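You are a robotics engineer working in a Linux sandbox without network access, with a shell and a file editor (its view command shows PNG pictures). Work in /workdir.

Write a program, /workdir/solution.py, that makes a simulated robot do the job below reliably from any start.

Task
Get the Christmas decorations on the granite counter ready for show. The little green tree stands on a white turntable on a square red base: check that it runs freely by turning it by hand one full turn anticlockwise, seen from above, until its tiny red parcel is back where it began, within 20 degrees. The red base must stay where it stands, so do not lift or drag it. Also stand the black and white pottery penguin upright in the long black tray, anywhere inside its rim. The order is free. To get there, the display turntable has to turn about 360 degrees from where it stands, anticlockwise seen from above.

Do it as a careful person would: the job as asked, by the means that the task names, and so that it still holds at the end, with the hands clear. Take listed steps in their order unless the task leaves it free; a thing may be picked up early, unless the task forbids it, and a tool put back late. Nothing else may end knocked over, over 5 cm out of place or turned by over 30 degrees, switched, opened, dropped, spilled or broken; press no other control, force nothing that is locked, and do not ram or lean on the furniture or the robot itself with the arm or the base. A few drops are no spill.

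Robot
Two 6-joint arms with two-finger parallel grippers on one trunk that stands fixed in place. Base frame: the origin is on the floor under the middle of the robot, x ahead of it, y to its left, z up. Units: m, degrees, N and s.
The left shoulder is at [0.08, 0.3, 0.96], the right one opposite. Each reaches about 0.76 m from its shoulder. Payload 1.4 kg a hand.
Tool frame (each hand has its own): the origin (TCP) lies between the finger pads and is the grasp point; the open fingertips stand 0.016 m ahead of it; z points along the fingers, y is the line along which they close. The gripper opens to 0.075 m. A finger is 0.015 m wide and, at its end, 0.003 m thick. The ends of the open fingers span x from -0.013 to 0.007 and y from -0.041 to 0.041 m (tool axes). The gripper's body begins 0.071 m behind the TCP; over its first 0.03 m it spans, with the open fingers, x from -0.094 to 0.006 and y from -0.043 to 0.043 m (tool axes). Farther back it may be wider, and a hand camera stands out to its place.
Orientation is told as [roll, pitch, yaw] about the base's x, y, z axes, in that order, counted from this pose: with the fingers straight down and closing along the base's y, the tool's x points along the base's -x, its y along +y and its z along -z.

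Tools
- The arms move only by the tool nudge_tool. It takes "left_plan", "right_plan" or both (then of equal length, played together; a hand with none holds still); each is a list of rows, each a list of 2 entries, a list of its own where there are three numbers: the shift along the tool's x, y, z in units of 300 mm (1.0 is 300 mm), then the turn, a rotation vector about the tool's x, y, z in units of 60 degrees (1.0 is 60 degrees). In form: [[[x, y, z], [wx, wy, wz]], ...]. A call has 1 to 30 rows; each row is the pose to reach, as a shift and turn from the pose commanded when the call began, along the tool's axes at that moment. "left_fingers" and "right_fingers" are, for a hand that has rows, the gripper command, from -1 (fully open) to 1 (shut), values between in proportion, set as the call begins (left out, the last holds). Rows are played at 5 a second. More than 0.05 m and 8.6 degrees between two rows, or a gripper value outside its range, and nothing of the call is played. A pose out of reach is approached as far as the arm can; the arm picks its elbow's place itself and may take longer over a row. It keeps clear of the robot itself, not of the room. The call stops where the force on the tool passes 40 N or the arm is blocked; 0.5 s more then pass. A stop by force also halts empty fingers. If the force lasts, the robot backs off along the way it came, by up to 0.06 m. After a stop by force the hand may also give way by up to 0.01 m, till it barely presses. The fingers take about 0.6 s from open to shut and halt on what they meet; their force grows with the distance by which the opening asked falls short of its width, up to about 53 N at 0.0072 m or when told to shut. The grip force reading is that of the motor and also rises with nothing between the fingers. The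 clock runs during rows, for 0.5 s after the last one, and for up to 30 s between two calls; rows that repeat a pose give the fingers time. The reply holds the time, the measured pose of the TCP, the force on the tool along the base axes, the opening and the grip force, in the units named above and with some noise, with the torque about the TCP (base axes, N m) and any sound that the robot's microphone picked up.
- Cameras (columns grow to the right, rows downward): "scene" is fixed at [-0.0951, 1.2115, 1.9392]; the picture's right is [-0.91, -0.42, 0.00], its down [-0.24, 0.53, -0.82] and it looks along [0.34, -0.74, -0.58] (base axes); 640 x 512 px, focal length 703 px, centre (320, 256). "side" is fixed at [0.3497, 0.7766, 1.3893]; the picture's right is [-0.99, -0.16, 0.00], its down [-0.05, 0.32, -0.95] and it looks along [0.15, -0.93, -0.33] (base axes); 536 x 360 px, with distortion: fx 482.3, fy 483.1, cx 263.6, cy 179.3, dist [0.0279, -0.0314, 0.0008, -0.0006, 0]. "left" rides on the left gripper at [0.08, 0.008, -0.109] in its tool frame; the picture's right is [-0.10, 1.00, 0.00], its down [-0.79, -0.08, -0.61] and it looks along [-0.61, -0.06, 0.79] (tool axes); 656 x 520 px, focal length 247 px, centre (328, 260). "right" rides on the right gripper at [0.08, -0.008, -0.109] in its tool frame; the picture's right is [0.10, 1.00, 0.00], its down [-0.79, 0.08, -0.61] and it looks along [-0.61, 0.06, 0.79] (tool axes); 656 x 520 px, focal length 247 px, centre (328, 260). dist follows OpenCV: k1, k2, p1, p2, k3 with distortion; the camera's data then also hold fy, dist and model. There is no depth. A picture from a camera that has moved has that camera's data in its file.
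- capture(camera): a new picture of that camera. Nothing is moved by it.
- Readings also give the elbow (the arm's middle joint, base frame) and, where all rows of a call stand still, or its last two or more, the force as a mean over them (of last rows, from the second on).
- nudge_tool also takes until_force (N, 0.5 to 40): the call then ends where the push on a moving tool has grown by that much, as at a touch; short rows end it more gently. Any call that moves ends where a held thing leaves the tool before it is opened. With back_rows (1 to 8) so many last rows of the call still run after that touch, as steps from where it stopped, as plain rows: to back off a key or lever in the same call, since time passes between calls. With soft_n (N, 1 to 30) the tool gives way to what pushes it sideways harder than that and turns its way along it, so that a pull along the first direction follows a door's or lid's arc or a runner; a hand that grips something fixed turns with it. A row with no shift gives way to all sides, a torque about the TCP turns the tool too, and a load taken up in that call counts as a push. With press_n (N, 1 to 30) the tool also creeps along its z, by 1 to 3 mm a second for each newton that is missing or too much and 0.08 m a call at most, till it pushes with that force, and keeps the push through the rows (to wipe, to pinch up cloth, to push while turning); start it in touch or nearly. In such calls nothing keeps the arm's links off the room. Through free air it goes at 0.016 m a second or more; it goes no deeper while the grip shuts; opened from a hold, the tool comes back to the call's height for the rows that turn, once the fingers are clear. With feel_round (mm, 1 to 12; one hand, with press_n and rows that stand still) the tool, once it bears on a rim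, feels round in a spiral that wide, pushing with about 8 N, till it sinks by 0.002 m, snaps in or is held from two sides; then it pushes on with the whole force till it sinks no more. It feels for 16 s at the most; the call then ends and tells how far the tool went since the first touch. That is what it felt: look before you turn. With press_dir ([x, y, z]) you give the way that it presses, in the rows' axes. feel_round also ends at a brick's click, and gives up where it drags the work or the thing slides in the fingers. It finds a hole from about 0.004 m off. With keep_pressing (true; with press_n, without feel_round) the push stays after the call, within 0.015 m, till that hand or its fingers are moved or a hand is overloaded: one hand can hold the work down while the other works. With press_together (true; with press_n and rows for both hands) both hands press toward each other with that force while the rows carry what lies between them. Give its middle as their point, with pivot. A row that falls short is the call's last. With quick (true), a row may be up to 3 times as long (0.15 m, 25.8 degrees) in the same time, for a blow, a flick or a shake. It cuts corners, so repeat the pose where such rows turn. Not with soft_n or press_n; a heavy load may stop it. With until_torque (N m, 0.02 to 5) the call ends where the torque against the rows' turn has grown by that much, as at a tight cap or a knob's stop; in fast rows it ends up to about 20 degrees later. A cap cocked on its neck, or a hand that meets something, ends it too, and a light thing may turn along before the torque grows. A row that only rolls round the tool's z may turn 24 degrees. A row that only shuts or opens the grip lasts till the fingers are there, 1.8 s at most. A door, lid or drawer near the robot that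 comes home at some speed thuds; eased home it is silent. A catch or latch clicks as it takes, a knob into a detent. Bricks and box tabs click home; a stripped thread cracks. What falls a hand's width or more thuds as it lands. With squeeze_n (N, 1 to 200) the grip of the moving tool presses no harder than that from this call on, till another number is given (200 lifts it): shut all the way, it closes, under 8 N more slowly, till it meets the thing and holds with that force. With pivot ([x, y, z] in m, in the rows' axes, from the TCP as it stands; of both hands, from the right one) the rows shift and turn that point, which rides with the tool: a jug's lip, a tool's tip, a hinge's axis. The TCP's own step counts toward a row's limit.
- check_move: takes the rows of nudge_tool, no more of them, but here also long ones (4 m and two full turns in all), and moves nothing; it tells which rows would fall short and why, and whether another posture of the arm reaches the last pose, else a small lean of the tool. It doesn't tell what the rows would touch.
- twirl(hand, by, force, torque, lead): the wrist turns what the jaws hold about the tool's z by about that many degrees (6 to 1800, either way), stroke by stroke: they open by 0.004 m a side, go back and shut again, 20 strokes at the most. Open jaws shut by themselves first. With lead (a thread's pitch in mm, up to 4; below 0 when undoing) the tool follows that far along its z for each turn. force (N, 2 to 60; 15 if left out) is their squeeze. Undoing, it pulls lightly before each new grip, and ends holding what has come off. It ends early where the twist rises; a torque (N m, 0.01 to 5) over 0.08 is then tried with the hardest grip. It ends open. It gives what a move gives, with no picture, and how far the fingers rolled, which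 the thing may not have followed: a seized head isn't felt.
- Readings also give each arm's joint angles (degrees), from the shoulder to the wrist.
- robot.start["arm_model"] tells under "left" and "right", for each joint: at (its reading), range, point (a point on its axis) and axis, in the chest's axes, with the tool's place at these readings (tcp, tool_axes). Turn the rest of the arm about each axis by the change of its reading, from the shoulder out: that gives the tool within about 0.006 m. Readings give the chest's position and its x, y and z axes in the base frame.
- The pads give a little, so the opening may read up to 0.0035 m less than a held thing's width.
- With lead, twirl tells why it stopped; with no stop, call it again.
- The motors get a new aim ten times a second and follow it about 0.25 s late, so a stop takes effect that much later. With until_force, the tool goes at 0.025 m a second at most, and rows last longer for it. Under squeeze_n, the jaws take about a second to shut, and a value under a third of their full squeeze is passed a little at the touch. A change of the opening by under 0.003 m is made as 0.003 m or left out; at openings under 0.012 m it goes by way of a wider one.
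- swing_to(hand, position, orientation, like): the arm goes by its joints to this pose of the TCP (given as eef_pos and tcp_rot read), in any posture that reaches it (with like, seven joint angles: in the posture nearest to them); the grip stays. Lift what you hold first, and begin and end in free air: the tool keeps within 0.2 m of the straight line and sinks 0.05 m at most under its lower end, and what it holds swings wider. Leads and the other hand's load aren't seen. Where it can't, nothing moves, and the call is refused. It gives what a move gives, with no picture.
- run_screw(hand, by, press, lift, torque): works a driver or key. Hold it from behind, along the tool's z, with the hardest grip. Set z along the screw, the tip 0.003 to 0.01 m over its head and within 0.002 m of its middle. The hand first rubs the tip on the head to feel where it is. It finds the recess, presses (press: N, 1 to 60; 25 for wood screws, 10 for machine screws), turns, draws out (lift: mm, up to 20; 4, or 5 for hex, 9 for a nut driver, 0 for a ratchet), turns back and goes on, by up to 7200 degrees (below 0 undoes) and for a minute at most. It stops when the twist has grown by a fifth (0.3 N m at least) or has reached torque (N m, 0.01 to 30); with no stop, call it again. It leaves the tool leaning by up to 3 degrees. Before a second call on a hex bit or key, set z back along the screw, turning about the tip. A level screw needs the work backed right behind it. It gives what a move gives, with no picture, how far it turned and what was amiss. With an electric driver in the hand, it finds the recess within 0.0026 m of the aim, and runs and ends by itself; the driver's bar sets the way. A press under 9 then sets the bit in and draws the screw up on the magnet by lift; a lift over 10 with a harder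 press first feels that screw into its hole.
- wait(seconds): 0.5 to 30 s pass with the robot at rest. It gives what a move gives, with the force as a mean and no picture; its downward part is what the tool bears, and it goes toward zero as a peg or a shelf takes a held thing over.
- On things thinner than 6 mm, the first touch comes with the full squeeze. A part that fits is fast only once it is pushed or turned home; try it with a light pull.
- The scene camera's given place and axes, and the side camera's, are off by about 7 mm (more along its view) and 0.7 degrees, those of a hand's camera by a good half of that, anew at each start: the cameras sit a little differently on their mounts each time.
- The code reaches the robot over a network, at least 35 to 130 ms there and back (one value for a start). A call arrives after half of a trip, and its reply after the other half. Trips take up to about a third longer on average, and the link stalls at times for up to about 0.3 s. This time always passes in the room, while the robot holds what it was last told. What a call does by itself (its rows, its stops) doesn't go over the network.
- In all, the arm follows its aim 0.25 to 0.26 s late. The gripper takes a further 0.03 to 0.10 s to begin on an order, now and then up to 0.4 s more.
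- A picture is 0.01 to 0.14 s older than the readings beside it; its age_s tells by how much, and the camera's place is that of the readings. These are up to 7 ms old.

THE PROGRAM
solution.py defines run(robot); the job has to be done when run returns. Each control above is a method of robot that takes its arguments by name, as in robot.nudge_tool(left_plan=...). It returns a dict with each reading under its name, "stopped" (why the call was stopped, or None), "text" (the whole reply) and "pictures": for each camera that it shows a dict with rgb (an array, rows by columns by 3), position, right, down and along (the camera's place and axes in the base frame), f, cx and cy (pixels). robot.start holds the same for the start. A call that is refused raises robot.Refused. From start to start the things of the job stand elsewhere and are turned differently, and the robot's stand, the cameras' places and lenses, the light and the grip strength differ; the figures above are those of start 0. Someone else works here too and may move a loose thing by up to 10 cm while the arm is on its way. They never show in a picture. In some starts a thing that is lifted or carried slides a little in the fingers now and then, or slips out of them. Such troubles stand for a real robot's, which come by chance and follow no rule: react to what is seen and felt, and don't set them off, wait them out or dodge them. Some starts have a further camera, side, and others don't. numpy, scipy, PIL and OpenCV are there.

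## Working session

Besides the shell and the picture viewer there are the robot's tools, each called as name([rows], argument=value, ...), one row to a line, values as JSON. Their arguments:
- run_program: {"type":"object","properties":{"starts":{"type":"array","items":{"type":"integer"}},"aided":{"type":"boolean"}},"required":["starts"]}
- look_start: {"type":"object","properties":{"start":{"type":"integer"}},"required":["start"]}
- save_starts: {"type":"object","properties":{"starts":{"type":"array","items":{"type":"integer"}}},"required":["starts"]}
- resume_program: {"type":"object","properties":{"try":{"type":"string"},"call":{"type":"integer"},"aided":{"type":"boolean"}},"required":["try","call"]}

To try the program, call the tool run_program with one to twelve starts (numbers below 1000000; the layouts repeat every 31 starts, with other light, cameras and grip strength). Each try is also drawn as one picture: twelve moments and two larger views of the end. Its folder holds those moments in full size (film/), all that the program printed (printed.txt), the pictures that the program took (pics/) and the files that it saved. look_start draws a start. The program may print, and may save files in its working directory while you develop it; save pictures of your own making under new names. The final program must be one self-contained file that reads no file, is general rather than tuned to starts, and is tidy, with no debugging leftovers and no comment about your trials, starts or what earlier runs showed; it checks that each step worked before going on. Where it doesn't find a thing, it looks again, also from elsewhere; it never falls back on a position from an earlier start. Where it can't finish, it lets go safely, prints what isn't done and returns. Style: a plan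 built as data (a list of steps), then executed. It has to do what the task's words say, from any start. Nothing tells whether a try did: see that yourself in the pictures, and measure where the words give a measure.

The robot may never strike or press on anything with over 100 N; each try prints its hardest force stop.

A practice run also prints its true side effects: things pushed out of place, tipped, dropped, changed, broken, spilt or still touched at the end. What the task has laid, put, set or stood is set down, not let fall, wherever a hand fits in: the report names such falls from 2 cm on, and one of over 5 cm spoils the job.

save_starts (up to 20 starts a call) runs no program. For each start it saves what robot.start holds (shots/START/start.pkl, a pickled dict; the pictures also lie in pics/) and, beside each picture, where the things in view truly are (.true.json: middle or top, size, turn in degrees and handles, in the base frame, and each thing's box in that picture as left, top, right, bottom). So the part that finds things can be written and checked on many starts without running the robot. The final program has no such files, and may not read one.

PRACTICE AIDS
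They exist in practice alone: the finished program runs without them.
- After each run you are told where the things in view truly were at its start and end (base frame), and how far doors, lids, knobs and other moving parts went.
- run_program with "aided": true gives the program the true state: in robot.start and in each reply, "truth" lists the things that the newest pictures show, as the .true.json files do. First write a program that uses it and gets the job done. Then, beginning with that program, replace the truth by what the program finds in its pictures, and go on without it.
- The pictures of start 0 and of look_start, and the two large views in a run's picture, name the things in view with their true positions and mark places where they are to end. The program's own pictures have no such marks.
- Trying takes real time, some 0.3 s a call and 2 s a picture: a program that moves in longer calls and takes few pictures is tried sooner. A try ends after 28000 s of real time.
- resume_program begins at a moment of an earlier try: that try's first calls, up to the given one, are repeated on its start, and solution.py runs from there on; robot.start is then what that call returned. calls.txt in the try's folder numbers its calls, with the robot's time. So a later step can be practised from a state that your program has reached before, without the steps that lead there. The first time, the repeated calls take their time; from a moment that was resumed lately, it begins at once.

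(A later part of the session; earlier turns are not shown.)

```bash
cd /workdir && ls && cat kin.py vis.py
```

```text
crops.py
dims.py
ds.py
e1.py
e2.py
e3.py
fing.py
geo.py
kin.py
m1.py
mont.py
pics
runs
shots
solution.py
start0
summ.py
vis.py
xlib.py
zoom.py
import numpy as np
from scipy.spatial.transform import Rotation as Rot
from scipy.optimize import least_squares
R0=np.diag([-1.,1,-1])
def rpy2R(r): return Rot.from_euler('xyz',r,degrees=True).as_matrix()@R0
def R2rpy(R): return Rot.from_matrix(R@R0.T).as_euler('xyz',degrees=True)
def hand(az,dip,roll=0):
    "fingers point to azimuth az, dip degrees below the horizontal"
    return rpy2R([0,-(90-dip),az])@Rot.from_euler('z',roll,degrees=True).as_matrix()
class Arm:
    def __init__(s,start,side):
        m=start['arm_model'][side]; idx=[0,1,3,4,5,6]
        c=np.array(start['chest position'])
        s.at=np.array(m['at'])[idx]; s.rng=np.array(m['range'])[idx]
        s.pt=np.array(m['point'])[idx]+c; s.ax=np.array(m['axis'])[idx]; s.ax/=np.linalg.norm(s.ax,axis=1)[:,None]
        s.tcp=np.array(m['tcp'])+c; s.R=Rot.from_matrix(np.array(m['tool_axes']).T).as_matrix()
    def fk(s,q,pts=False):
        R=np.eye(3);t=np.zeros(3);P=[];A=[]
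        Rs=Rot.from_rotvec(s.ax*np.radians(q-s.at)[:,None]).as_matrix()
        for i in range(6):
            P.append(R@s.pt[i]+t);A.append(R@s.ax[i])
            t=t+R@(s.pt[i]-Rs[i]@s.pt[i]);R=R@Rs[i]
        if pts: return R@s.tcp+t,R@s.R,np.array(P),np.array(A)
        return R@s.tcp+t,R@s.R
    def ik(s,p,R,q0=None):
        q=np.array([0,40,80,0,90,0.]) if q0 is None else np.array(q0,float)
        for it in range(60):
            pp,RR,P,A=s.fk(q,True)
            e=np.r_[p-pp,0.2*Rot.from_matrix(R@RR.T).as_rotvec()]
            if np.linalg.norm(e)<2e-4: break
            J=np.vstack([np.cross(A,pp-P).T,0.2*A.T])
            dq=np.degrees(np.linalg.solve(J.T@J+1e-4*np.eye(6),J.T@e))
            q=np.clip(q+dq*min(1,20/np.abs(dq).max()),s.rng[:,0],s.rng[:,1])
        return q,np.linalg.norm(e)
import cv2
from scipy.ndimage import map_coordinates
class View:
    def __init__(s,pic):
        s.origin=np.array(pic['position'],float)
        s.axes=Rot.from_matrix(np.array([pic['right'],pic['down'],pic['along']],float)).as_matrix()
        s.f=np.array([pic['f'],pic.get('fy',pic['f'])]); s.c=np.array([pic['cx'],pic['cy']])-0.5
        s.rgb=np.asarray(pic['rgb'])[...,:3]
        r,g,b=cv2.split(cv2.GaussianBlur(s.rgb.astype(np.float32),(0,0),0.6))
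        s.maps=dict(red=np.maximum(r-2*g+b,0),green=np.maximum(2*g-r-b,0),white=b,dark=b-r)
    def project(s,X):
        Y=(np.asarray(X)-s.origin)@s.axes.T
        return s.c+s.f*Y[...,:2]/np.maximum(Y[...,2:],1e-3)
    def ray(s,uv):
        d=np.r_[(np.asarray(uv)-s.c)/s.f,1]@s.axes; return d/np.linalg.norm(d)
def samp(m,uv): return map_coordinates(m,[uv[...,1],uv[...,0]],order=1,mode='nearest')
def find_edges(m,uv,n,L):
    t=np.arange(-L-2.5,L+2.51,0.5)
    P=samp(m,uv[:,None]+t[None,:,None]*n[:,None])
    k=np.array([.3,.7,1,1,0,-1,-1,-.7,-.3])/3
    G=np.lib.stride_tricks.sliding_window_view(P,9,axis=1)@k; t=t[4:-4]
    i=np.argmax((G*np.exp(-.5*(t/(1.5*L))**2))[:,1:-1],1)+1; r=np.arange(len(uv))
    a,b,c=G[r,i-1],G[r,i],G[r,i+1]
    off=t[i]+0.5*np.clip(0.5*(a-c)/np.minimum(a-2*b+c,-1e-6),-1,1)
    return off,b
FINGER_LINE=np.array([[-0.0399,0,-0.0348],[-0.0177,0,0.0001],[-0.0049,0,0.0144],[0.0053,0,0.0142],[0.0069,0.0021,0.0133],[0.0084,0.0061,-0.0159],[0.0089,0.0202,-0.0508]])
FINGER_SOLID=np.vstack([FINGER_LINE,[[-.06,0,-.062],[.011,0,-.062],[.011,.028,-.062],[-.06,.028,-.062]]])
def calibrate(r,h):
    "returns the camera's true (origin, axes) in the tool frame"
    v=View(r['pictures'][h]); p=np.array(r[h+'_eef_pos']); R=rpy2R(r[h+'_tcp_rot'])
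    v.origin=R.T@(v.origin-p); v.axes=v.axes@R
    ns=[14,5,3,2,7,16]
    A=np.concatenate([a+(b-a)*((np.arange(n)+.5)/n)[:,None] for a,b,n in zip(FINGER_LINE,FINGER_LINE[1:],ns)]); T=np.repeat(np.diff(FINGER_LINE,axis=0),ns,0)
    A=A+[0,r[h+'_width']/2,0]; A=np.vstack([A,A*[1,-1,1]]); T=np.vstack([T,T*[1,-1,1]]); sg=np.repeat([1,-1],sum(ns))
    x=np.zeros(6); mv=lambda X,x: Rot.from_rotvec(x[3:]).apply(X)+x[:3]
    for L in(22,16,10,6,4,3,2,2):
        uv=v.project(mv(A,x)); d=v.project(mv(A+.01*T,x))-uv; d/=np.linalg.norm(d,axis=1)[:,None]; n=np.stack([d[:,1],-d[:,0]],1)*sg[:,None]
        off,g=find_edges(v.maps['dark'],uv,n,L); ok=g>15; t=uv+n*off[:,None]
        x=least_squares(lambda x:np.r_[((v.project(mv(A,x))-t)*n).sum(1)[ok],x/np.r_[[.003]*3,[.006]*3]*.5],x,loss='cauchy',f_scale=.3*L,x_scale=1e-3).x
    Q=Rot.from_rotvec(x[3:]).as_matrix()
    return Q.T@(v.origin-x[:3]),v.axes@Q,np.mean(ok&(np.abs(off)<1))
def handview(r,h,cal):
    v=View(r['pictures'][h]); p=np.array(r[h+'_eef_pos']); R=rpy2R(r[h+'_tcp_rot'])
    v.origin=p+R@cal[0]; v.axes=cal[1]@R.T; w=r[h+'_width']; v.p=p; v.R=R
    m=np.zeros(v.rgb.shape[:2],np.uint8)
    body=np.array([[x,y,z] for x in(-.094,.012) for y in(-.045,.045) for z in(-.058,-.14)])
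    for S in((FINGER_SOLID+[0,w/2,0]),(FINGER_SOLID+[0,w/2,0])*[1,-1,1],body,np.array([[x,y,z] for x in(-.06,.012) for y in(-w/2-.028,w/2+.028) for z in(-.058,-.075)])):
        cv2.fillConvexPoly(m,cv2.convexHull(np.round(v.project(p+S@R.T)).astype(np.int32)),1)
    v.hidden=cv2.dilate(m,np.ones((7,7),np.uint8))>0
    return v
def ring(r,z,n=48):
    a=np.arange(n)*2*np.pi/n; return np.stack([r*np.cos(a),r*np.sin(a),z+0*a],1)
def lathe(prof,n=48): return np.vstack([ring(r,z,n) for r,z in prof])
def rbox(hx,hy,r,z,n=16):
    c=ring(r,z,n); c=c@Rot.from_euler('z',np.pi/n).as_matrix().T
    return c+np.sign(c)*[hx-r,hy-r,0]
def outline(v,parts,R,t,gap=3.0):
    "contour samples: part, vertex pair, share, image point, outward normal"
    out=[];polys=[]
    for P,col in parts:
        uv=v.project(P@R.T+t); idx=cv2.convexHull(uv.astype(np.float32),returnPoints=False)[:,0]; polys.append((idx,uv[idx]))
    lab=np.full(v.rgb.shape[:2],-1,np.int8)
    for k,(idx,poly) in enumerate(polys): cv2.fillConvexPoly(lab,np.round(poly*16).astype(np.int32),k,shift=4)
    H,W=lab.shape
    for k,(idx,poly) in enumerate(polys):
        if parts[k][1] is None: continue
        e=np.roll(poly,-1,0)-poly; l=np.linalg.norm(e,axis=1)+1e-9; c=np.r_[0,np.cumsum(l)]
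        s=np.arange(gap/2,c[-1],gap); j=np.searchsorted(c,s,'right')-1; lam=(s-c[j])/l[j]
        uv=poly[j]+e[j]*lam[:,None]; n=np.stack([e[j,1],-e[j,0]],1)/l[j,None]
        n*=np.sign(((uv-poly.mean(0))*n).sum(1))[:,None]
        ok=(uv>4).all(1)&(uv<[W-5,H-5]).all(1)
        at=lambda M,d:M[tuple(np.clip(np.round(uv+n*d).astype(int),0,[W-1,H-1])[:,::-1].T)]
        same=[i for i,p in enumerate(parts) if p[1]==parts[k][1]]
        ok&=(at(lab,-1.5)==k)&~np.isin(at(lab,2),same)&(at(lab,2)<k)&~at(v.hidden,0)
        out.append((k,idx[j][ok],np.roll(idx,-1)[j][ok],lam[ok],uv[ok],n[ok]))
    return out,lab
def points(parts,C): return np.vstack([parts[k][0][a]*(1-l[:,None])+parts[k][0][b]*l[:,None] for k,a,b,l,_,_ in C])
def matches(v,parts,R,t,L):
    C,_=outline(v,parts,R,t); T=[];G=[]
    for k,a,b,l,uv,n in C:
        off,g=find_edges(v.maps[parts[k][1]],uv,n,L) if len(uv) else (np.zeros(0),np.zeros(0))
        T.append(uv+n*off[:,None]);G.append(g)
    return C,np.vstack(T),np.vstack([c[5] for c in C]),np.concatenate(G)
def fit(v,parts,R0,t0,sig_t,sig_r,Ls=(14,10,7,5,3,2,2),start=None,gmin=8):
    x=np.zeros(6) if start is None else np.r_[start[1]-t0,Rot.from_matrix(start[0]@R0.T).as_rotvec()]
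    sig=np.r_[np.broadcast_to(sig_t,3),np.radians(np.broadcast_to(sig_r,3))]
    pose=lambda x:(Rot.from_rotvec(x[3:]).as_matrix()@R0,t0+x[:3])
    for L in Ls:
        C,T,N,G=matches(v,parts,*pose(x),L); X=points(parts,C); ok=G>gmin
        def res(x): R,t=pose(x); return ((v.project(X@R.T+t)-T)*N).sum(1)
        for it in range(4):
            r=res(x); J=np.stack([(res(x+1e-6*e)-r)/1e-6 for e in np.eye(6)],1)
            W=ok/(1+(r/(.3*L))**2)/max(1,.5*L)**2
            x=x-np.linalg.solve(J.T@(W[:,None]*J)+np.diag(sig**-2.),J.T@(W*r)+x/sig**2)
    return (*pose(x),np.mean(ok&(np.abs(r)<1.2)) if len(r) else 0,len(r))
def draw(v,parts,R,t,k=3,pad=25):
    C,_=outline(v,parts,R,t); U=np.vstack([c[4] for c in C]+[v.project(t[None])]); c=(U.min(0)+U.max(0))/2; h=(U.max(0)-U.min(0)).max()/2+pad; k=200/h
    im=cv2.warpAffine(v.rgb,np.array([[k,0,200-k*c[0]],[0,k,200-k*c[1]]]),(400,400),flags=cv2.INTER_CUBIC)
    im=(255*(im/255)**.7).astype(np.uint8)
    for u in U: cv2.circle(im,tuple(np.round((u-c)*k+200).astype(int)),1,(0,255,255),-1)
    return im[::-1,::-1]
```

```bash
cd /workdir && cat xlib.py e3.py e2.py dims.py ds.py geo.py mont.py zoom.py; ls runs
```

```text
import pickle, time, builtins
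_f=open('out.txt','w')
def print(*a): builtins.print(*a,file=_f,flush=True)
np.set_printoptions(precision=4,suppress=True,linewidth=170)
class X:
    def __init__(s,robot):
        s.r=robot; s.last=robot.start; s.log=[]; s.arm={h:Arm(robot.start,h) for h in('left','right')}
        s.cmd={h:s.meas(h) for h in('left','right')}
    def meas(s,h): return np.array(s.last[h+'_eef_pos']),rpy2R(s.last[h+'_tcp_rot'])
    def rows(s,h,poses):
        p0,R0_=s.cmd[h]
        return [[list(R0_.T@(p-p0)/0.3),list(np.degrees(Rot.from_matrix(R0_.T@R).as_rotvec())/60)] for p,R in poses]
    def line(s,h,p,R,step=0.03,dstep=6,hold=1,frm=None):
        p0,Ra=frm or s.cmd[h]; w=Rot.from_matrix(Ra.T@R).as_rotvec()
        n=max(1,int(np.ceil(max(np.linalg.norm(p-p0)/step,np.degrees(np.linalg.norm(w))/dstep))))
        return [(p0+(p-p0)*k/n,Ra@Rot.from_rotvec(w*k/n).as_matrix()) for k in range(1,n+1)]+[(p,R)]*hold
    def play(s,h,poses,fingers=None,tag='',**kw):
        q=np.array(s.last[h+'_joint angles'])[[0,1,3,4,5,6]]
        for p,R in poses:
            q,e=s.arm[h].ik(p,R,q)
            if e>1e-3 or q[2]<16: print('UNREACHABLE',tag,p,R2rpy(R),q,e); return None
        while poses:
            part,poses=poses[:30],poses[30:]
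            a={h+'_plan':s.rows(h,part)}
            if fingers is not None: a[h+'_fingers']=fingers
            s.last=s.r.nudge_tool(**a,**kw); s.cmd[h]=part[-1]
            s.show(h,tag)
            if s.last['stopped']: break
        return s.last
    def show(s,h,tag=''):
        p,R=s.meas(h);pc,Rc=s.cmd[h]
        print(f"{tag} t={s.last['t']} {h} at {p} err mm {np.round((p-pc)*1000,1)} deg {np.round(np.degrees(Rot.from_matrix(R@Rc.T).as_rotvec()),1)} F {s.last[h+'_wrist_force']} w {s.last[h+'_width']} g {s.last[h+'_grasp_force']} stop {s.last['stopped']}")
    def go(s,h,p,R=None,fingers=None,step=0.03,dstep=6,hold=1,tag='',**kw):
        return s.play(h,s.line(h,np.array(p,float),s.cmd[h][1] if R is None else R,step,dstep,hold),fingers,tag,**kw)
    def snap(s,cam,tag=''):
        s.last2=r=s.r.capture(camera=cam); s.log.append((tag,cam,dict(s.last,**r),dict(s.cmd))); return r
    def save(s): pickle.dump(s.log,open('log.pkl','wb'))
def tr(r,name):
    t=r.get('truth')
    if isinstance(t,dict): t=t.get('things',t)
    for x in t or []:
        if x['name']==name: return x

def unit(az): return np.array([np.cos(np.radians(az)),np.sin(np.radians(az)),0])
DISPLAY=[(np.vstack([rbox(.0594,.0594,.003,.0082),rbox(.0594,.0594,.003,.047),rbox(.0585,.0585,.0021,.0491),rbox(.0565,.0565,.0005,.05)]),'red'),
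      (lathe([(.055,.052),(.055,.0578)]),'white'),
      (lathe([(.0328,.0696),(0,.125)]),'green'),(lathe([(.026,.0997),(0,.1435)]),'green'),(lathe([(.0173,.1276),(0,.160)]),'green')]
TIP=np.array([.0065,0,.0145])
def run(robot):
    x=X(robot); st=robot.start
    pickle.dump(robot.start,open('start.pkl','wb'))
    cal={h:calibrate(st,h) for h in('left','right')}
    D=np.array(tr(st,'turning tree display')['centre'])-[0,0,.025]
    x.go('left',[0.31,.28,1.0],hand(0,85)); x.go('left',[0.38,.25,1.15],hand(-5,52))
    x.go('right',[0.30,-.2,1.0],hand(10,85)); x.go('right',[0.38,-.17,1.15],hand(15,52)); x.go('right',[.45,D[1]-.27,1.15],hand(50,40))
    pose={h:(np.eye(3),D) for h in cal}
    def see(h,tag,Ls=(14,10,7,5,3,2,2)):
        r=x.snap(h,tag); v=handview(x.log[-1][2],h,cal[h]); R,t,q,n=fit(v,DISPLAY,np.eye(3),D,.02,4,Ls=Ls,start=pose[h]); pose[h]=(R,t)
        tip=R.T@(v.p+v.R@TIP-t); a=tr(r,'turning tree display'); b=tr(r,'display turntable')
        if h=='left': print(f'   SEE {tag} q {q:.2f} tip r {np.hypot(*tip[:2])*1000:.1f} az {np.degrees(np.arctan2(tip[1],tip[0]))%360:.1f} h {(tip[2]-.0578)*1000:.1f}',a and (a['centre'],a['yaw']),b and b['now'])
        else: print('   WITNESS',round(q,2),((t-D)*1000).round(1),np.degrees(Rot.from_matrix(R).as_rotvec()).round(1))
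    az=np.degrees(np.arctan2(D[1]-.3,D[0]-.06)); dip=45
    def at(a,r,h):
        R,t=pose['left']; H=R@hand(az,dip)
        return t+R@(r*unit(a)+[0,0,.0578+h])-H@TIP,H
    x.go('left',*at(az+180,.09,.07),fingers=1,hold=2); see('left','far',(25,20,14,10,7,5,3,2)); see('right','w',(25,20,14,10,7,5,3,2))
    for depth in (4,8,12,16,8):
        a0=az+180-45
        x.go('left',*at(a0,.06,.03),tag='hover'); see('left','hover')
        x.go('left',*at(a0,.049,.01),step=.01,tag='hover'); see('left','hover')
        x.go('left',*at(a0,.049,-depth/1000),step=.005,tag='down'); see('left','down')
        for k in range(2):
            x.play('left',[at(a0+45*k+a,.049,-depth/1000) for a in np.arange(9,46,9)],tag='arc'); see('left',f'arc {depth}')
        x.go('left',*at(a0+90,.052,.025),step=.01,tag='up'); see('left','up'); see('right','w')
        x.go('left',*at(a0+45,.075,.03),tag='back')
    x.save()
def unit(az): return np.array([np.cos(np.radians(az)),np.sin(np.radians(az)),0])
def run(robot):
    x=X(robot)
    pickle.dump(robot.start,open('start.pkl','wb'))
    D=np.array(tr(robot.start,'turning tree display')['centre']); P=np.array(tr(robot.start,'pottery penguin')['centre'])
    T=np.array(tr(robot.start,'long black tray')['centre'])
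    x.go('left',[0.31,.28,1.0],hand(0,85)); x.go('left',[0.38,.25,1.15],hand(-5,52)); x.snap('left','look')
    x.go('right',[0.30,-.2,1.0],hand(10,85)); x.go('right',[0.38,-.17,1.15],hand(15,52)); x.snap('right','look')
    az=np.degrees(np.arctan2(D[1]-.3,D[0]-.06))
    for dip,b,z,da,f in[(45,.09,.17,0,-1),(50,.09,.10,0,1),(50,.075,.07,0,1),(35,.085,.07,25,1),(35,.085,.07,-25,1)]:
        x.go('left',D-b*unit(az+da)+[0,0,z],hand(az+da,dip),fingers=f,hold=2); x.snap('left','D')
    x.go('left',[.33,.25,1.13],hand(-25,52),fingers=-1);x.snap('left','back')
    az=np.degrees(np.arctan2(P[1]+.3,P[0]-.06))
    for dip,b,z in[(40,.2,1.14),(28,.12,1.09),(20,.07,1.07)]:
        q=P-b*unit(az);q[2]=z
        x.go('right',q,hand(az,dip)); x.snap('right','P')
    x.save()
from ds import *
exec(open('kin.py').read()); exec(open('vis.py').read())
np.set_printoptions(precision=4,suppress=True,linewidth=150)
def learn(items,model,d0,sig,Ls=(4,3,3,2,2,2),gmin=8):
    d=np.array(d0,float); d0=d.copy()
    for L in Ls:
        H=np.diag(1/np.array(sig)**2); g=-(d-d0)/np.array(sig)**2; back=[];allr=[]
        base=model(d); var=[model(d+1e-6*e) for e in np.eye(len(d))]
        for it in items:
            v,R,t=it[:3]; C,T,N,G=matches(v,base,R,t,L); X=points(base,C)
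            f=lambda X,R,t:((v.project(X@R.T+t)-T)*N).sum(1)
            r=f(X,R,t); W=(G>gmin)/(1+(r/(.3*L))**2); allr.append(r)
            Jx=np.stack([(f(X,Rot.from_rotvec(1e-6*e[3:]).as_matrix()@R,t+1e-6*e[:3])-r)/1e-6 for e in np.eye(6)],1)
            Jp=np.stack([(f(points(m,C),R,t)-r)/1e-6 for m in var],1)
            A=Jx.T@(W[:,None]*Jx)+np.diag([1e4]*3+[400]*3); B=Jx.T@(W[:,None]*Jp); a=-Jx.T@(W*r); Ai=np.linalg.inv(A)
            H+=Jp.T@(W[:,None]*Jp)-B.T@Ai@B; g+=-Jp.T@(W*r)-B.T@Ai@a; back.append((Ai,a,B))
        dp=np.linalg.solve(H,g); d+=dp
        for it,(Ai,a,B) in zip(items,back):
            x=Ai@(a-B@dp); it[1]=Rot.from_rotvec(x[3:]).as_matrix()@it[1]; it[2]=it[2]+x[:3]
        print(L,np.median(np.abs(np.concatenate(allr))),d)
    return d
def display(d):
    z0,rd,zd0,zd1,r1,z1,t1,r2,z2,t2,r3,z3,t3=d
    return [(np.vstack([rbox(.06,.06,.003,z0),rbox(.06,.06,.003,.047),rbox(.0591,.0591,.0021,.0491),rbox(.057,.057,.0005,.05)]),'red'),
      (lathe([(rd,zd0),(rd,zd1)]),'white'),
      (lathe([(r1,z1),(0,t1)]),'green'),(lathe([(r2,z2),(0,t2)]),'green'),(lathe([(r3,z3),(0,t3)]),'green')]
if __name__=='__main__':
    d=[.003,.055,.051,.058,.034,.068,.125,.027,.098,.15,.018,.128,.163]
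    items=[];ims=[]
    for dd,L in logs('004_*'):
        st=pickle.load(open(dd+'/start.pkl','rb')); cal={h:calibrate(st,h) for h in('left','right')}
        D=np.array(tr(st,'turning tree display')['centre'])-[0,0,.025]
        o=[]
        for j in(0,1,2,3,4,5,6,7):
            h=L[j][1]; v=handview(L[j][2],h,cal[h])
            R,t,q,n=fit(v,display(d),np.eye(3),D,.02,4,Ls=(25,20,14,10,7,5,3,2))
            o.append(round(q,2))
            if q>.45: items.append([v,R,t,D,dd,j])
        print(dd[-10:],cal['left'][2],cal['right'][2],o)
    d=learn(items,display,d,[.005]*13)
    for j in (2,4,5,6):
        E=np.array([np.r_[(it[2]-it[3])*1000,np.degrees(Rot.from_matrix(it[1]).as_rotvec())] for it in items if it[5]==j]);print(j);print(E.round(1))
    sheet([draw(it[0],display(d),it[1],it[2]) for it in items[:8]+items[-4:]],'/tmp/a.png')
import pickle,glob,numpy as np,cv2
def logs(pat):
    for d in sorted(glob.glob(f'/workdir/runs/{pat}'),key=lambda d:(d.split('_start')[0],int(d.split('start')[1]))):
        try: yield d,pickle.load(open(d+'/log.pkl','rb'))
        except FileNotFoundError: pass
def tr(r,name):
    for x in r.get('truth') or []:
        if x['name']==name: return x
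def sheet(ims,out,cols=4,size=None):
    h=max(i.shape[0] for i in ims);w=max(i.shape[1] for i in ims)
    W=np.zeros((h*((len(ims)+cols-1)//cols),w*cols,3),np.uint8)
    for k,i in enumerate(ims): W[(k//cols)*h:(k//cols)*h+i.shape[0],(k%cols)*w:(k%cols)*w+i.shape[1]]=i
    cv2.imwrite(out,W[...,::-1])
import pickle, numpy as np, cv2, json, glob
def load(s): return pickle.load(open(f'shots/{s}/start.pkl','rb'))
def truth(s):
    T={}
    for f in glob.glob(f'shots/{s}/pics/*.true.json'):
        for t in json.load(open(f))['things']: T[t['name']]=t
    return T
def ray(p,u,v):
    d=np.array(p['along'])+np.array(p['right'])*(u-p['cx'])/p['f']+np.array(p['down'])*(v-p['cy'])/p.get('fy',p['f'])
    return np.array(p['position']),d/np.linalg.norm(d)
def onplane(p,u,v,val,ax=2):
    o,d=ray(p,u,v); return o+d*(val-o[ax])/d[ax]
def proj(p,X):
    X=np.asarray(X,float)-p['position']; z=X@np.array(p['along'])
    return np.stack([p['cx']+p['f']*(X@np.array(p['right']))/z,p['cy']+p.get('fy',p['f'])*(X@np.array(p['down']))/z],-1)
def grid(img,k=2,step=50):
    im=cv2.resize(img,None,fx=k,fy=k,interpolation=cv2.INTER_CUBIC)
    for x in range(0,img.shape[1],step):
        cv2.line(im,(x*k,0),(x*k,im.shape[0]),(0,255,255),1); cv2.putText(im,str(x),(x*k+2,12),0,0.4,(255,255,255))
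    for y in range(0,img.shape[0],step):
        cv2.line(im,(0,y*k),(im.shape[1],y*k),(0,255,255),1); cv2.putText(im,str(y),(2,y*k+12),0,0.4,(255,255,255))
    return im
import sys,glob
from PIL import Image,ImageDraw
out=sys.argv[1];cols=int(sys.argv[2]);sc=float(sys.argv[3]);fs=sys.argv[4:]
w,h=int(656*sc),int(520*sc)
W=Image.new('RGB',(w*cols,h*((len(fs)+cols-1)//cols)))
for i,f in enumerate(fs):
    im=Image.open(f).convert('RGB')
    if 'left' in f or 'right' in f: im=im.rotate(180)
    im=im.resize((int(im.width*sc),int(im.height*sc)),Image.LANCZOS)
    ImageDraw.Draw(im).text((3,3),f[-28:],fill=(255,255,0))
    W.paste(im,((i%cols)*w,(i//cols)*h))
W.save(out)
import sys,cv2,numpy as np
def zoom(img,x0,y0,x1,y1,k,step=10,gain=1.0):
    im=cv2.resize(img[y0:y1,x0:x1],None,fx=k,fy=k,interpolation=cv2.INTER_CUBIC)
    im=(255*(im/255.)**gain).astype(np.uint8)
    for x in range((x0+step-1)//step*step,x1,step):
        X=int((x-x0+.5)*k); cv2.line(im,(X,0),(X,8),(0,255,255),1); cv2.putText(im,str(x),(X-10,20),0,0.35,(255,255,255))
        for y in range((y0+step-1)//step*step,y1,step): cv2.circle(im,(X,int((y-y0+.5)*k)),1,(0,255,255),-1)
    for y in range((y0+step-1)//step*step,y1,step):
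        Y=int((y-y0+.5)*k); cv2.line(im,(0,Y),(8,Y),(0,255,255),1); cv2.putText(im,str(y),(10,Y+4),0,0.35,(255,255,255))
    return im
if __name__=='__main__':
    a=sys.argv
    cv2.imwrite(a[1],zoom(cv2.imread(a[2]),*map(int,a[3:8]),gain=float(a[8]) if len(a)>8 else 1))
003_start0
004_start1
004_start11
004_start13
004_start14
004_start16
004_start20
004_start26
004_start3
004_start30
004_start5
004_start7
004_start8
005_start1
```

View /workdir/start0/pics/000_scene.png

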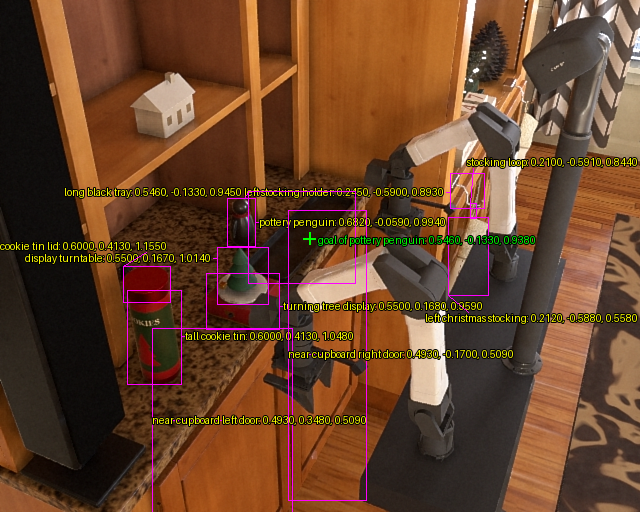

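```bash
cd /workdir && ls runs/005_start1 runs/005_start1/pics | head -80; python mont.py /tmp/a.png 3 0.75 $(ls runs/004_start1/pics/*.png | head -12); cat runs/005_start1/out.txt | head -70
```

```text
runs/005_start1:
calls.txt
film
film.png
log.pkl
out.txt
pics
printed.txt
solution.py
start.pkl

runs/005_start1/pics:
000_left.json
000_left.png
000_right.json
000_right.png
000_scene.json
000_scene.png
000_side.json
000_side.png
009_left.json
009_left.png
010_right.json
010_right.png
012_left.json
012_left.png
014_left.json
014_left.png
017_left.json
017_left.png
019_left.json
019_left.png
021_left.json
021_left.png
024_left.json
024_left.png
025_right.json
025_right.png
028_left.json
028_left.png
030_left.json
030_left.png
033_left.json
033_left.png
035_left.json
035_left.png
037_left.json
037_left.png
040_left.json
040_left.png
041_right.json
041_right.png
044_left.json
044_left.png
046_left.json
046_left.png
049_left.json
049_left.png
051_left.json
051_left.png
053_left.json
053_left.png
056_left.json
056_left.png
057_right.json
057_right.png
060_left.json
060_left.png
062_left.json
062_left.png
065_left.json
065_left.png
067_left.json
067_left.png
069_left.json
069_left.png
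072_left.json
072_left.png
073_right.json
073_right.png
 t=1.8 left at [0.3095 0.2814 0.9975] err mm [-0.5  1.4 -2.5] deg [0.  0.7 0. ] F [-1.6, 1.3, -2.5] w 0.075 g 0.1 stop None
 t=3.8 left at [0.3777 0.2505 1.146 ] err mm [-2.3  0.5 -4. ] deg [-0.1  1.  -0. ] F [1.3, 0.3, 0.9] w 0.075 g 0.0 stop None
 t=5.6 right at [ 0.298  -0.1999  0.9956] err mm [-2.   0.1 -4.4] deg [-0.2  0.9 -0.2] F [0.0, -0.3, -2.3] w 0.075 g 0.0 stop None
 t=7.7 right at [ 0.377  -0.1708  1.1489] err mm [-3.  -0.8 -1.1] deg [ 0.2  0.4 -0.3] F [1.8, 1.0, 2.0] w 0.075 g 0.2 stop None
 t=10.0 right at [ 0.4504 -0.0014  1.1523] err mm [ 0.4 -1.4  2.3] deg [ 0.3 -0.4 -0.5] F [-6.6, -4.6, -8.1] w 0.075 g 0.1 stop None
 t=11.8 left at [0.4526 0.2767 1.0823] err mm [-1.9  0.9  5.7] deg [-0.2 -0.6  0.3] F [-0.3, -1.4, 1.4] w 0.0 g 35.8 stop None
   SEE far q 0.96 tip r 92.1 az 177.4 h 79.2 ([0.55, 0.27, 0.959], -90.0) 0.0
   WITNESS 0.93 [-2.8 19.6 28.8] [ 5.4  1.2 -1.4]
hover t=13.7 left at [0.5005 0.3173 1.0317] err mm [-3.7 -0.5 -1. ] deg [-0.1  0.4 -0.1] F [-1.3, -0.4, -0.9] w 0.0 g 35.6 stop None
   SEE hover q 0.98 tip r 64.5 az 134.4 h 28.2 ([0.55, 0.27, 0.959], -90.0) 0.0
hover t=15.3 left at [0.5125 0.3083 1.0178] err mm [-0.6  0.3  4.4] deg [ 0.1 -0.  -0.1] F [-0.3, 1.2, 2.1] w 0.0 g 35.6 stop None
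   SEE hover q 0.98 tip r 51.1 az 130.7 h 14.2 ([0.55, 0.27, 0.959], -90.0) 0.0
down t=16.9 left at [0.5137 0.3068 1.0052] err mm [0.5 0.5 5.6] deg [ 0.1 -0.3  0. ] F [0.5, 1.0, 0.6] w 0.0 g 35.5 stop None
   SEE down q 0.97 tip r 49.3 az 131.1 h 1.5 ([0.55, 0.27, 0.959], -90.0) 0.0
arc t=18.7 left at [0.5036 0.2742 1.0042] err mm [6.1 1.6 4.2] deg [-0.2 -1.  -0.3] F [2.6, 0.2, 1.7] w 0.0 g 36.0 stop None
   SEE arc 4 q 0.95 tip r 42.5 az 173.9 h 0.6 ([0.55, 0.27, 0.959], -90.0) -0.0
arc t=20.5 left at [0.5102 0.2394 1.0043] err mm [0.4 2.2 4.5] deg [-0.4 -1.1 -0.2] F [-7.1, 1.5, -3.7] w 0.0 g 35.5 stop None
   SEE arc 4 q 0.97 tip r 46.8 az 220.6 h 0.6 ([0.55, 0.27, 0.959], -90.0) -0.0
up t=22.1 left at [0.5066 0.2359 1.0291] err mm [-0.6  0.7  0.3] deg [-0.2  0.  -0.2] F [-4.7, 1.3, -2.9] w 0.0 g 35.5 stop None
   SEE up q 0.96 tip r 51.6 az 220.9 h 24.9 ([0.55, 0.27, 0.959], -90.0) -0.0
   WITNESS 0.86 [-2.3 19.1 28.8] [ 5.5  1.1 -1.5]
back t=23.7 left at [0.4736 0.2747 1.0338] err mm [ 3.3  0.9 -0.7] deg [-0.1 -0.1  0.5] F [1.0, -0.2, -0.3] w 0.0 g 35.5 stop None
hover t=25.0 left at [0.5038 0.3152 1.0345] err mm [-1.1  0.6  0.4] deg [-0.  -0.3  0.4] F [-5.1, 0.2, -3.0] w 0.0 g 35.5 stop None
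   SEE hover q 0.98 tip r 60.2 az 134.2 h 30.8 ([0.55, 0.27, 0.959], -90.0) -0.0
hover t=26.6 left at [0.5123 0.3097 1.018 ] err mm [-1.   0.9  4.4] deg [ 0.1 -0.3  0.1] F [-3.2, -0.3, -0.4] w 0.0 g 35.5 stop None
   SEE hover q 0.98 tip r 52.0 az 130.0 h 14.4 ([0.55, 0.27, 0.959], -90.0) -0.0
down t=28.4 left at [0.5148 0.3085 1.0041] err mm [1.7 2.  8.5] deg [ 0.1 -1.  -0. ] F [-0.4, 0.6, 1.6] w 0.0 g 35.5 stop None
   SEE down q 0.96 tip r 49.8 az 128.5 h 0.5 ([0.55, 0.27, 0.959], -90.0) -0.9
arc t=30.3 left at [0.504  0.2738 1.0041] err mm [6.6 1.4 8.1] deg [ 0.1 -1.9 -0.1] F [3.3, 0.4, 3.4] w 0.0 g 35.9 stop None
   SEE arc 8 q 0.93 tip r 41.7 az 174.1 h 0.6 ([0.55, 0.27, 0.959], -90.0) 16.2
arc t=32.1 left at [0.5126 0.2377 1.0041] err mm [3.1 0.6 8.3] deg [-0.3 -1.9 -0.2] F [-3.5, 1.0, 0.2] w 0.0 g 36.1 stop None
   SEE arc 8 q 0.94 tip r 45.7 az 224.1 h 0.6 ([0.55, 0.27, 0.959], -90.0) 22.2
up t=33.9 left at [0.5074 0.2351 1.0302] err mm [0.3 0.3 1.4] deg [-0.1 -0.3 -0.5] F [-3.9, 0.5, -2.0] w 0.0 g 35.7 stop None
   SEE up q 0.97 tip r 51.7 az 222.3 h 26.2 ([0.55, 0.27, 0.959], -90.0) 22.2
   WITNESS 0.84 [-1.5 19.6 28.5] [ 5.4  1.2 -1.5]
back t=35.5 left at [0.4731 0.274  1.0349] err mm [2.6 0.  0.6] deg [ 0.1 -0.4  0.4] F [-0.3, -0.7, -0.9] w 0.0 g 36.3 stop None
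hover t=36.8 left at [0.5028 0.3151 1.0346] err mm [-2.3  0.3  0.7] deg [ 0.  -0.2  0.4] F [-4.3, -0.5, -1.8] w 0.0 g 35.4 stop None
   SEE hover q 0.98 tip r 61.1 az 134.5 h 31.0 ([0.55, 0.27, 0.959], -90.0) 22.2
hover t=38.4 left at [0.5121 0.3101 1.0193] err mm [-1.   1.8  5.7] deg [ 0.1 -0.4  0. ] F [-0.2, -0.4, 1.3] w 0.0 g 35.6 stop None
   SEE hover q 1.00 tip r 52.7 az 129.7 h 15.8 ([0.55, 0.27, 0.959], -90.0) 22.2
down t=40.5 left at [0.5201 0.3074 1.0037] err mm [ 6.9  1.3 12.2] deg [ 0.1 -2.4 -0.1] F [3.5, 0.6, 3.6] w 0.0 g 35.4 stop None
   SEE down q 0.94 tip r 45.6 az 123.8 h 0.4 ([0.55, 0.27, 0.959], -90.0) 22.1
arc t=42.3 left at [0.5046 0.2756 1.0038] err mm [ 7.2  3.4 11.9] deg [ 0.5 -2.3  0.3] F [0.7, 1.0, 4.7] w 0.0 g 36.2 stop None
   SEE arc 12 q 0.95 tip r 41.6 az 170.7 h 0.6 ([0.55, 0.27, 0.959], -90.0) 49.7
arc t=44.1 left at [0.5158 0.2365 1.0038] err mm [ 6.1 -0.1 12.2] deg [-0.4 -2.9 -0.3] F [-4.4, 0.9, 0.1] w 0.0 g 35.5 stop None
   SEE arc 12 q 0.95 tip r 44.6 az 228.2 h 0.5 ([0.55, 0.27, 0.959], -90.0) 62.7
up t=45.9 left at [0.5061 0.2358 1.0266] err mm [-1.3  0.8 -2. ] deg [-0.3  0.1 -0.4] F [-4.8, 1.2, -4.0] w 0.0 g 36.1 stop None
   SEE up q 0.98 tip r 52.1 az 220.8 h 22.2 ([0.55, 0.27, 0.959], -90.0) 62.7
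   WITNESS 0.85 [-2.3 18.8 29. ] [ 5.3  1.3 -1.5]
back t=47.6 left at [0.4746 0.2737 1.0347] err mm [ 4.5 -0.2  0.2] deg [ 0.1 -0.4  0.3] F [6.2, -0.6, 1.6] w 0.0 g 35.8 stop None
hover t=48.8 left at [0.5033 0.3164 1.0356] err mm [-1.3  1.7  1.3] deg [ 0.2 -0.3  0.4] F [-4.5, -0.4, -2.4] w 0.0 g 35.4 stop None
   SEE hover q 0.97 tip r 61.8 az 133.4 h 32.1 ([0.55, 0.27, 0.959], -90.0) 62.7
hover t=50.4 left at [0.5126 0.3095 1.0178] err mm [-0.7  1.1  4.3] deg [ 0.1 -0.6 -0.2] F [-5.5, 0.5, -0.6] w 0.0 g 35.8 stop None
   SEE hover q 0.99 tip r 51.7 az 129.6 h 14.6 ([0.55, 0.27, 0.959], -90.0) 62.7
down t=52.6 left at [0.5204 0.3064 1.0035] err mm [ 7.4  0.2 16.2] deg [ 0.1 -3.  -0.2] F [2.0, 1.5, 3.0] w 0.0 g 35.7 stop None
   SEE down q 0.96 tip r 44.3 az 124.3 h 0.5 ([0.55, 0.27, 0.959], -90.0) 61.7
arc t=54.5 left at [0.5067 0.2822 1.0034] err mm [ 9.2  9.7 15.6] deg [ 1.2 -3.3  1.4] F [1.0, 1.8, 5.1] w 0.0 g 35.6 stop None
   SEE arc 16 q 0.91 tip r 41.3 az 159.8 h 0.6 ([0.55, 0.27, 0.959], -90.0) 92.9
arc t=56.3 left at [0.5179 0.2356 1.0034] err mm [ 8.2 -0.3 15.9] deg [-0.5 -3.7 -0.3] F [-3.8, 1.2, 0.5] w 0.0 g 35.8 stop None
   SEE arc 16 q 0.87 tip r 44.0 az 230.4 h 0.5 ([0.551, 0.27, 0.959], -90.0) 143.4
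up t=58.3 left at [0.5074 0.2341 1.0283] err mm [-0.7 -0.4 -0.1] deg [-0.  -0.3 -0.4] F [-4.9, 1.4, -2.3] w 0.0 g 35.5 stop None
   SEE up q 0.98 tip r 52.9 az 222.4 h 24.0 ([0.551, 0.27, 0.959], -90.0) 143.4
   WITNESS 0.87 [-1.9 18.5 28.7] [ 5.4  1.2 -1.6]
back t=59.9 left at [0.4748 0.2733 1.0353] err mm [ 3.5 -0.6  0.8] deg [ 0.2 -0.5  0.5] F [3.8, -1.1, 2.2] w 0.0 g 35.9 stop None
hover t=61.2 left at [0.5033 0.3141 1.0331] err mm [-2.6 -0.6 -1. ] deg [-0.  -0.2  0.4] F [-4.0, -1.7, -1.3] w 0.0 g 35.4 stop None
   SEE hover q 0.97 tip r 60.1 az 135.7 h 29.8 ([0.551, 0.27, 0.959], -90.0) 143.4
hover t=62.9 left at [0.5131 0.3104 1.0189] err mm [-0.7  1.5  5.6] deg [-0.1 -0.7 -0.2] F [0.9, 1.1, 2.7] w 0.0 g 35.5 stop None
   SEE hover q 0.99 tip r 52.7 az 129.3 h 15.3 ([0.551, 0.27, 0.959], -90.0) 143.4
down t=64.6 left at [0.5154 0.3077 1.0038] err mm [1.5 1.5 8.1] deg [ 0.  -1.2 -0.1] F [0.4, 1.1, 2.6] w 0.0 g 35.9 stop None
   SEE down q 0.96 tip r 49.5 az 128.9 h 0.6 ([0.551, 0.27, 0.959], -90.0) 142.7
```

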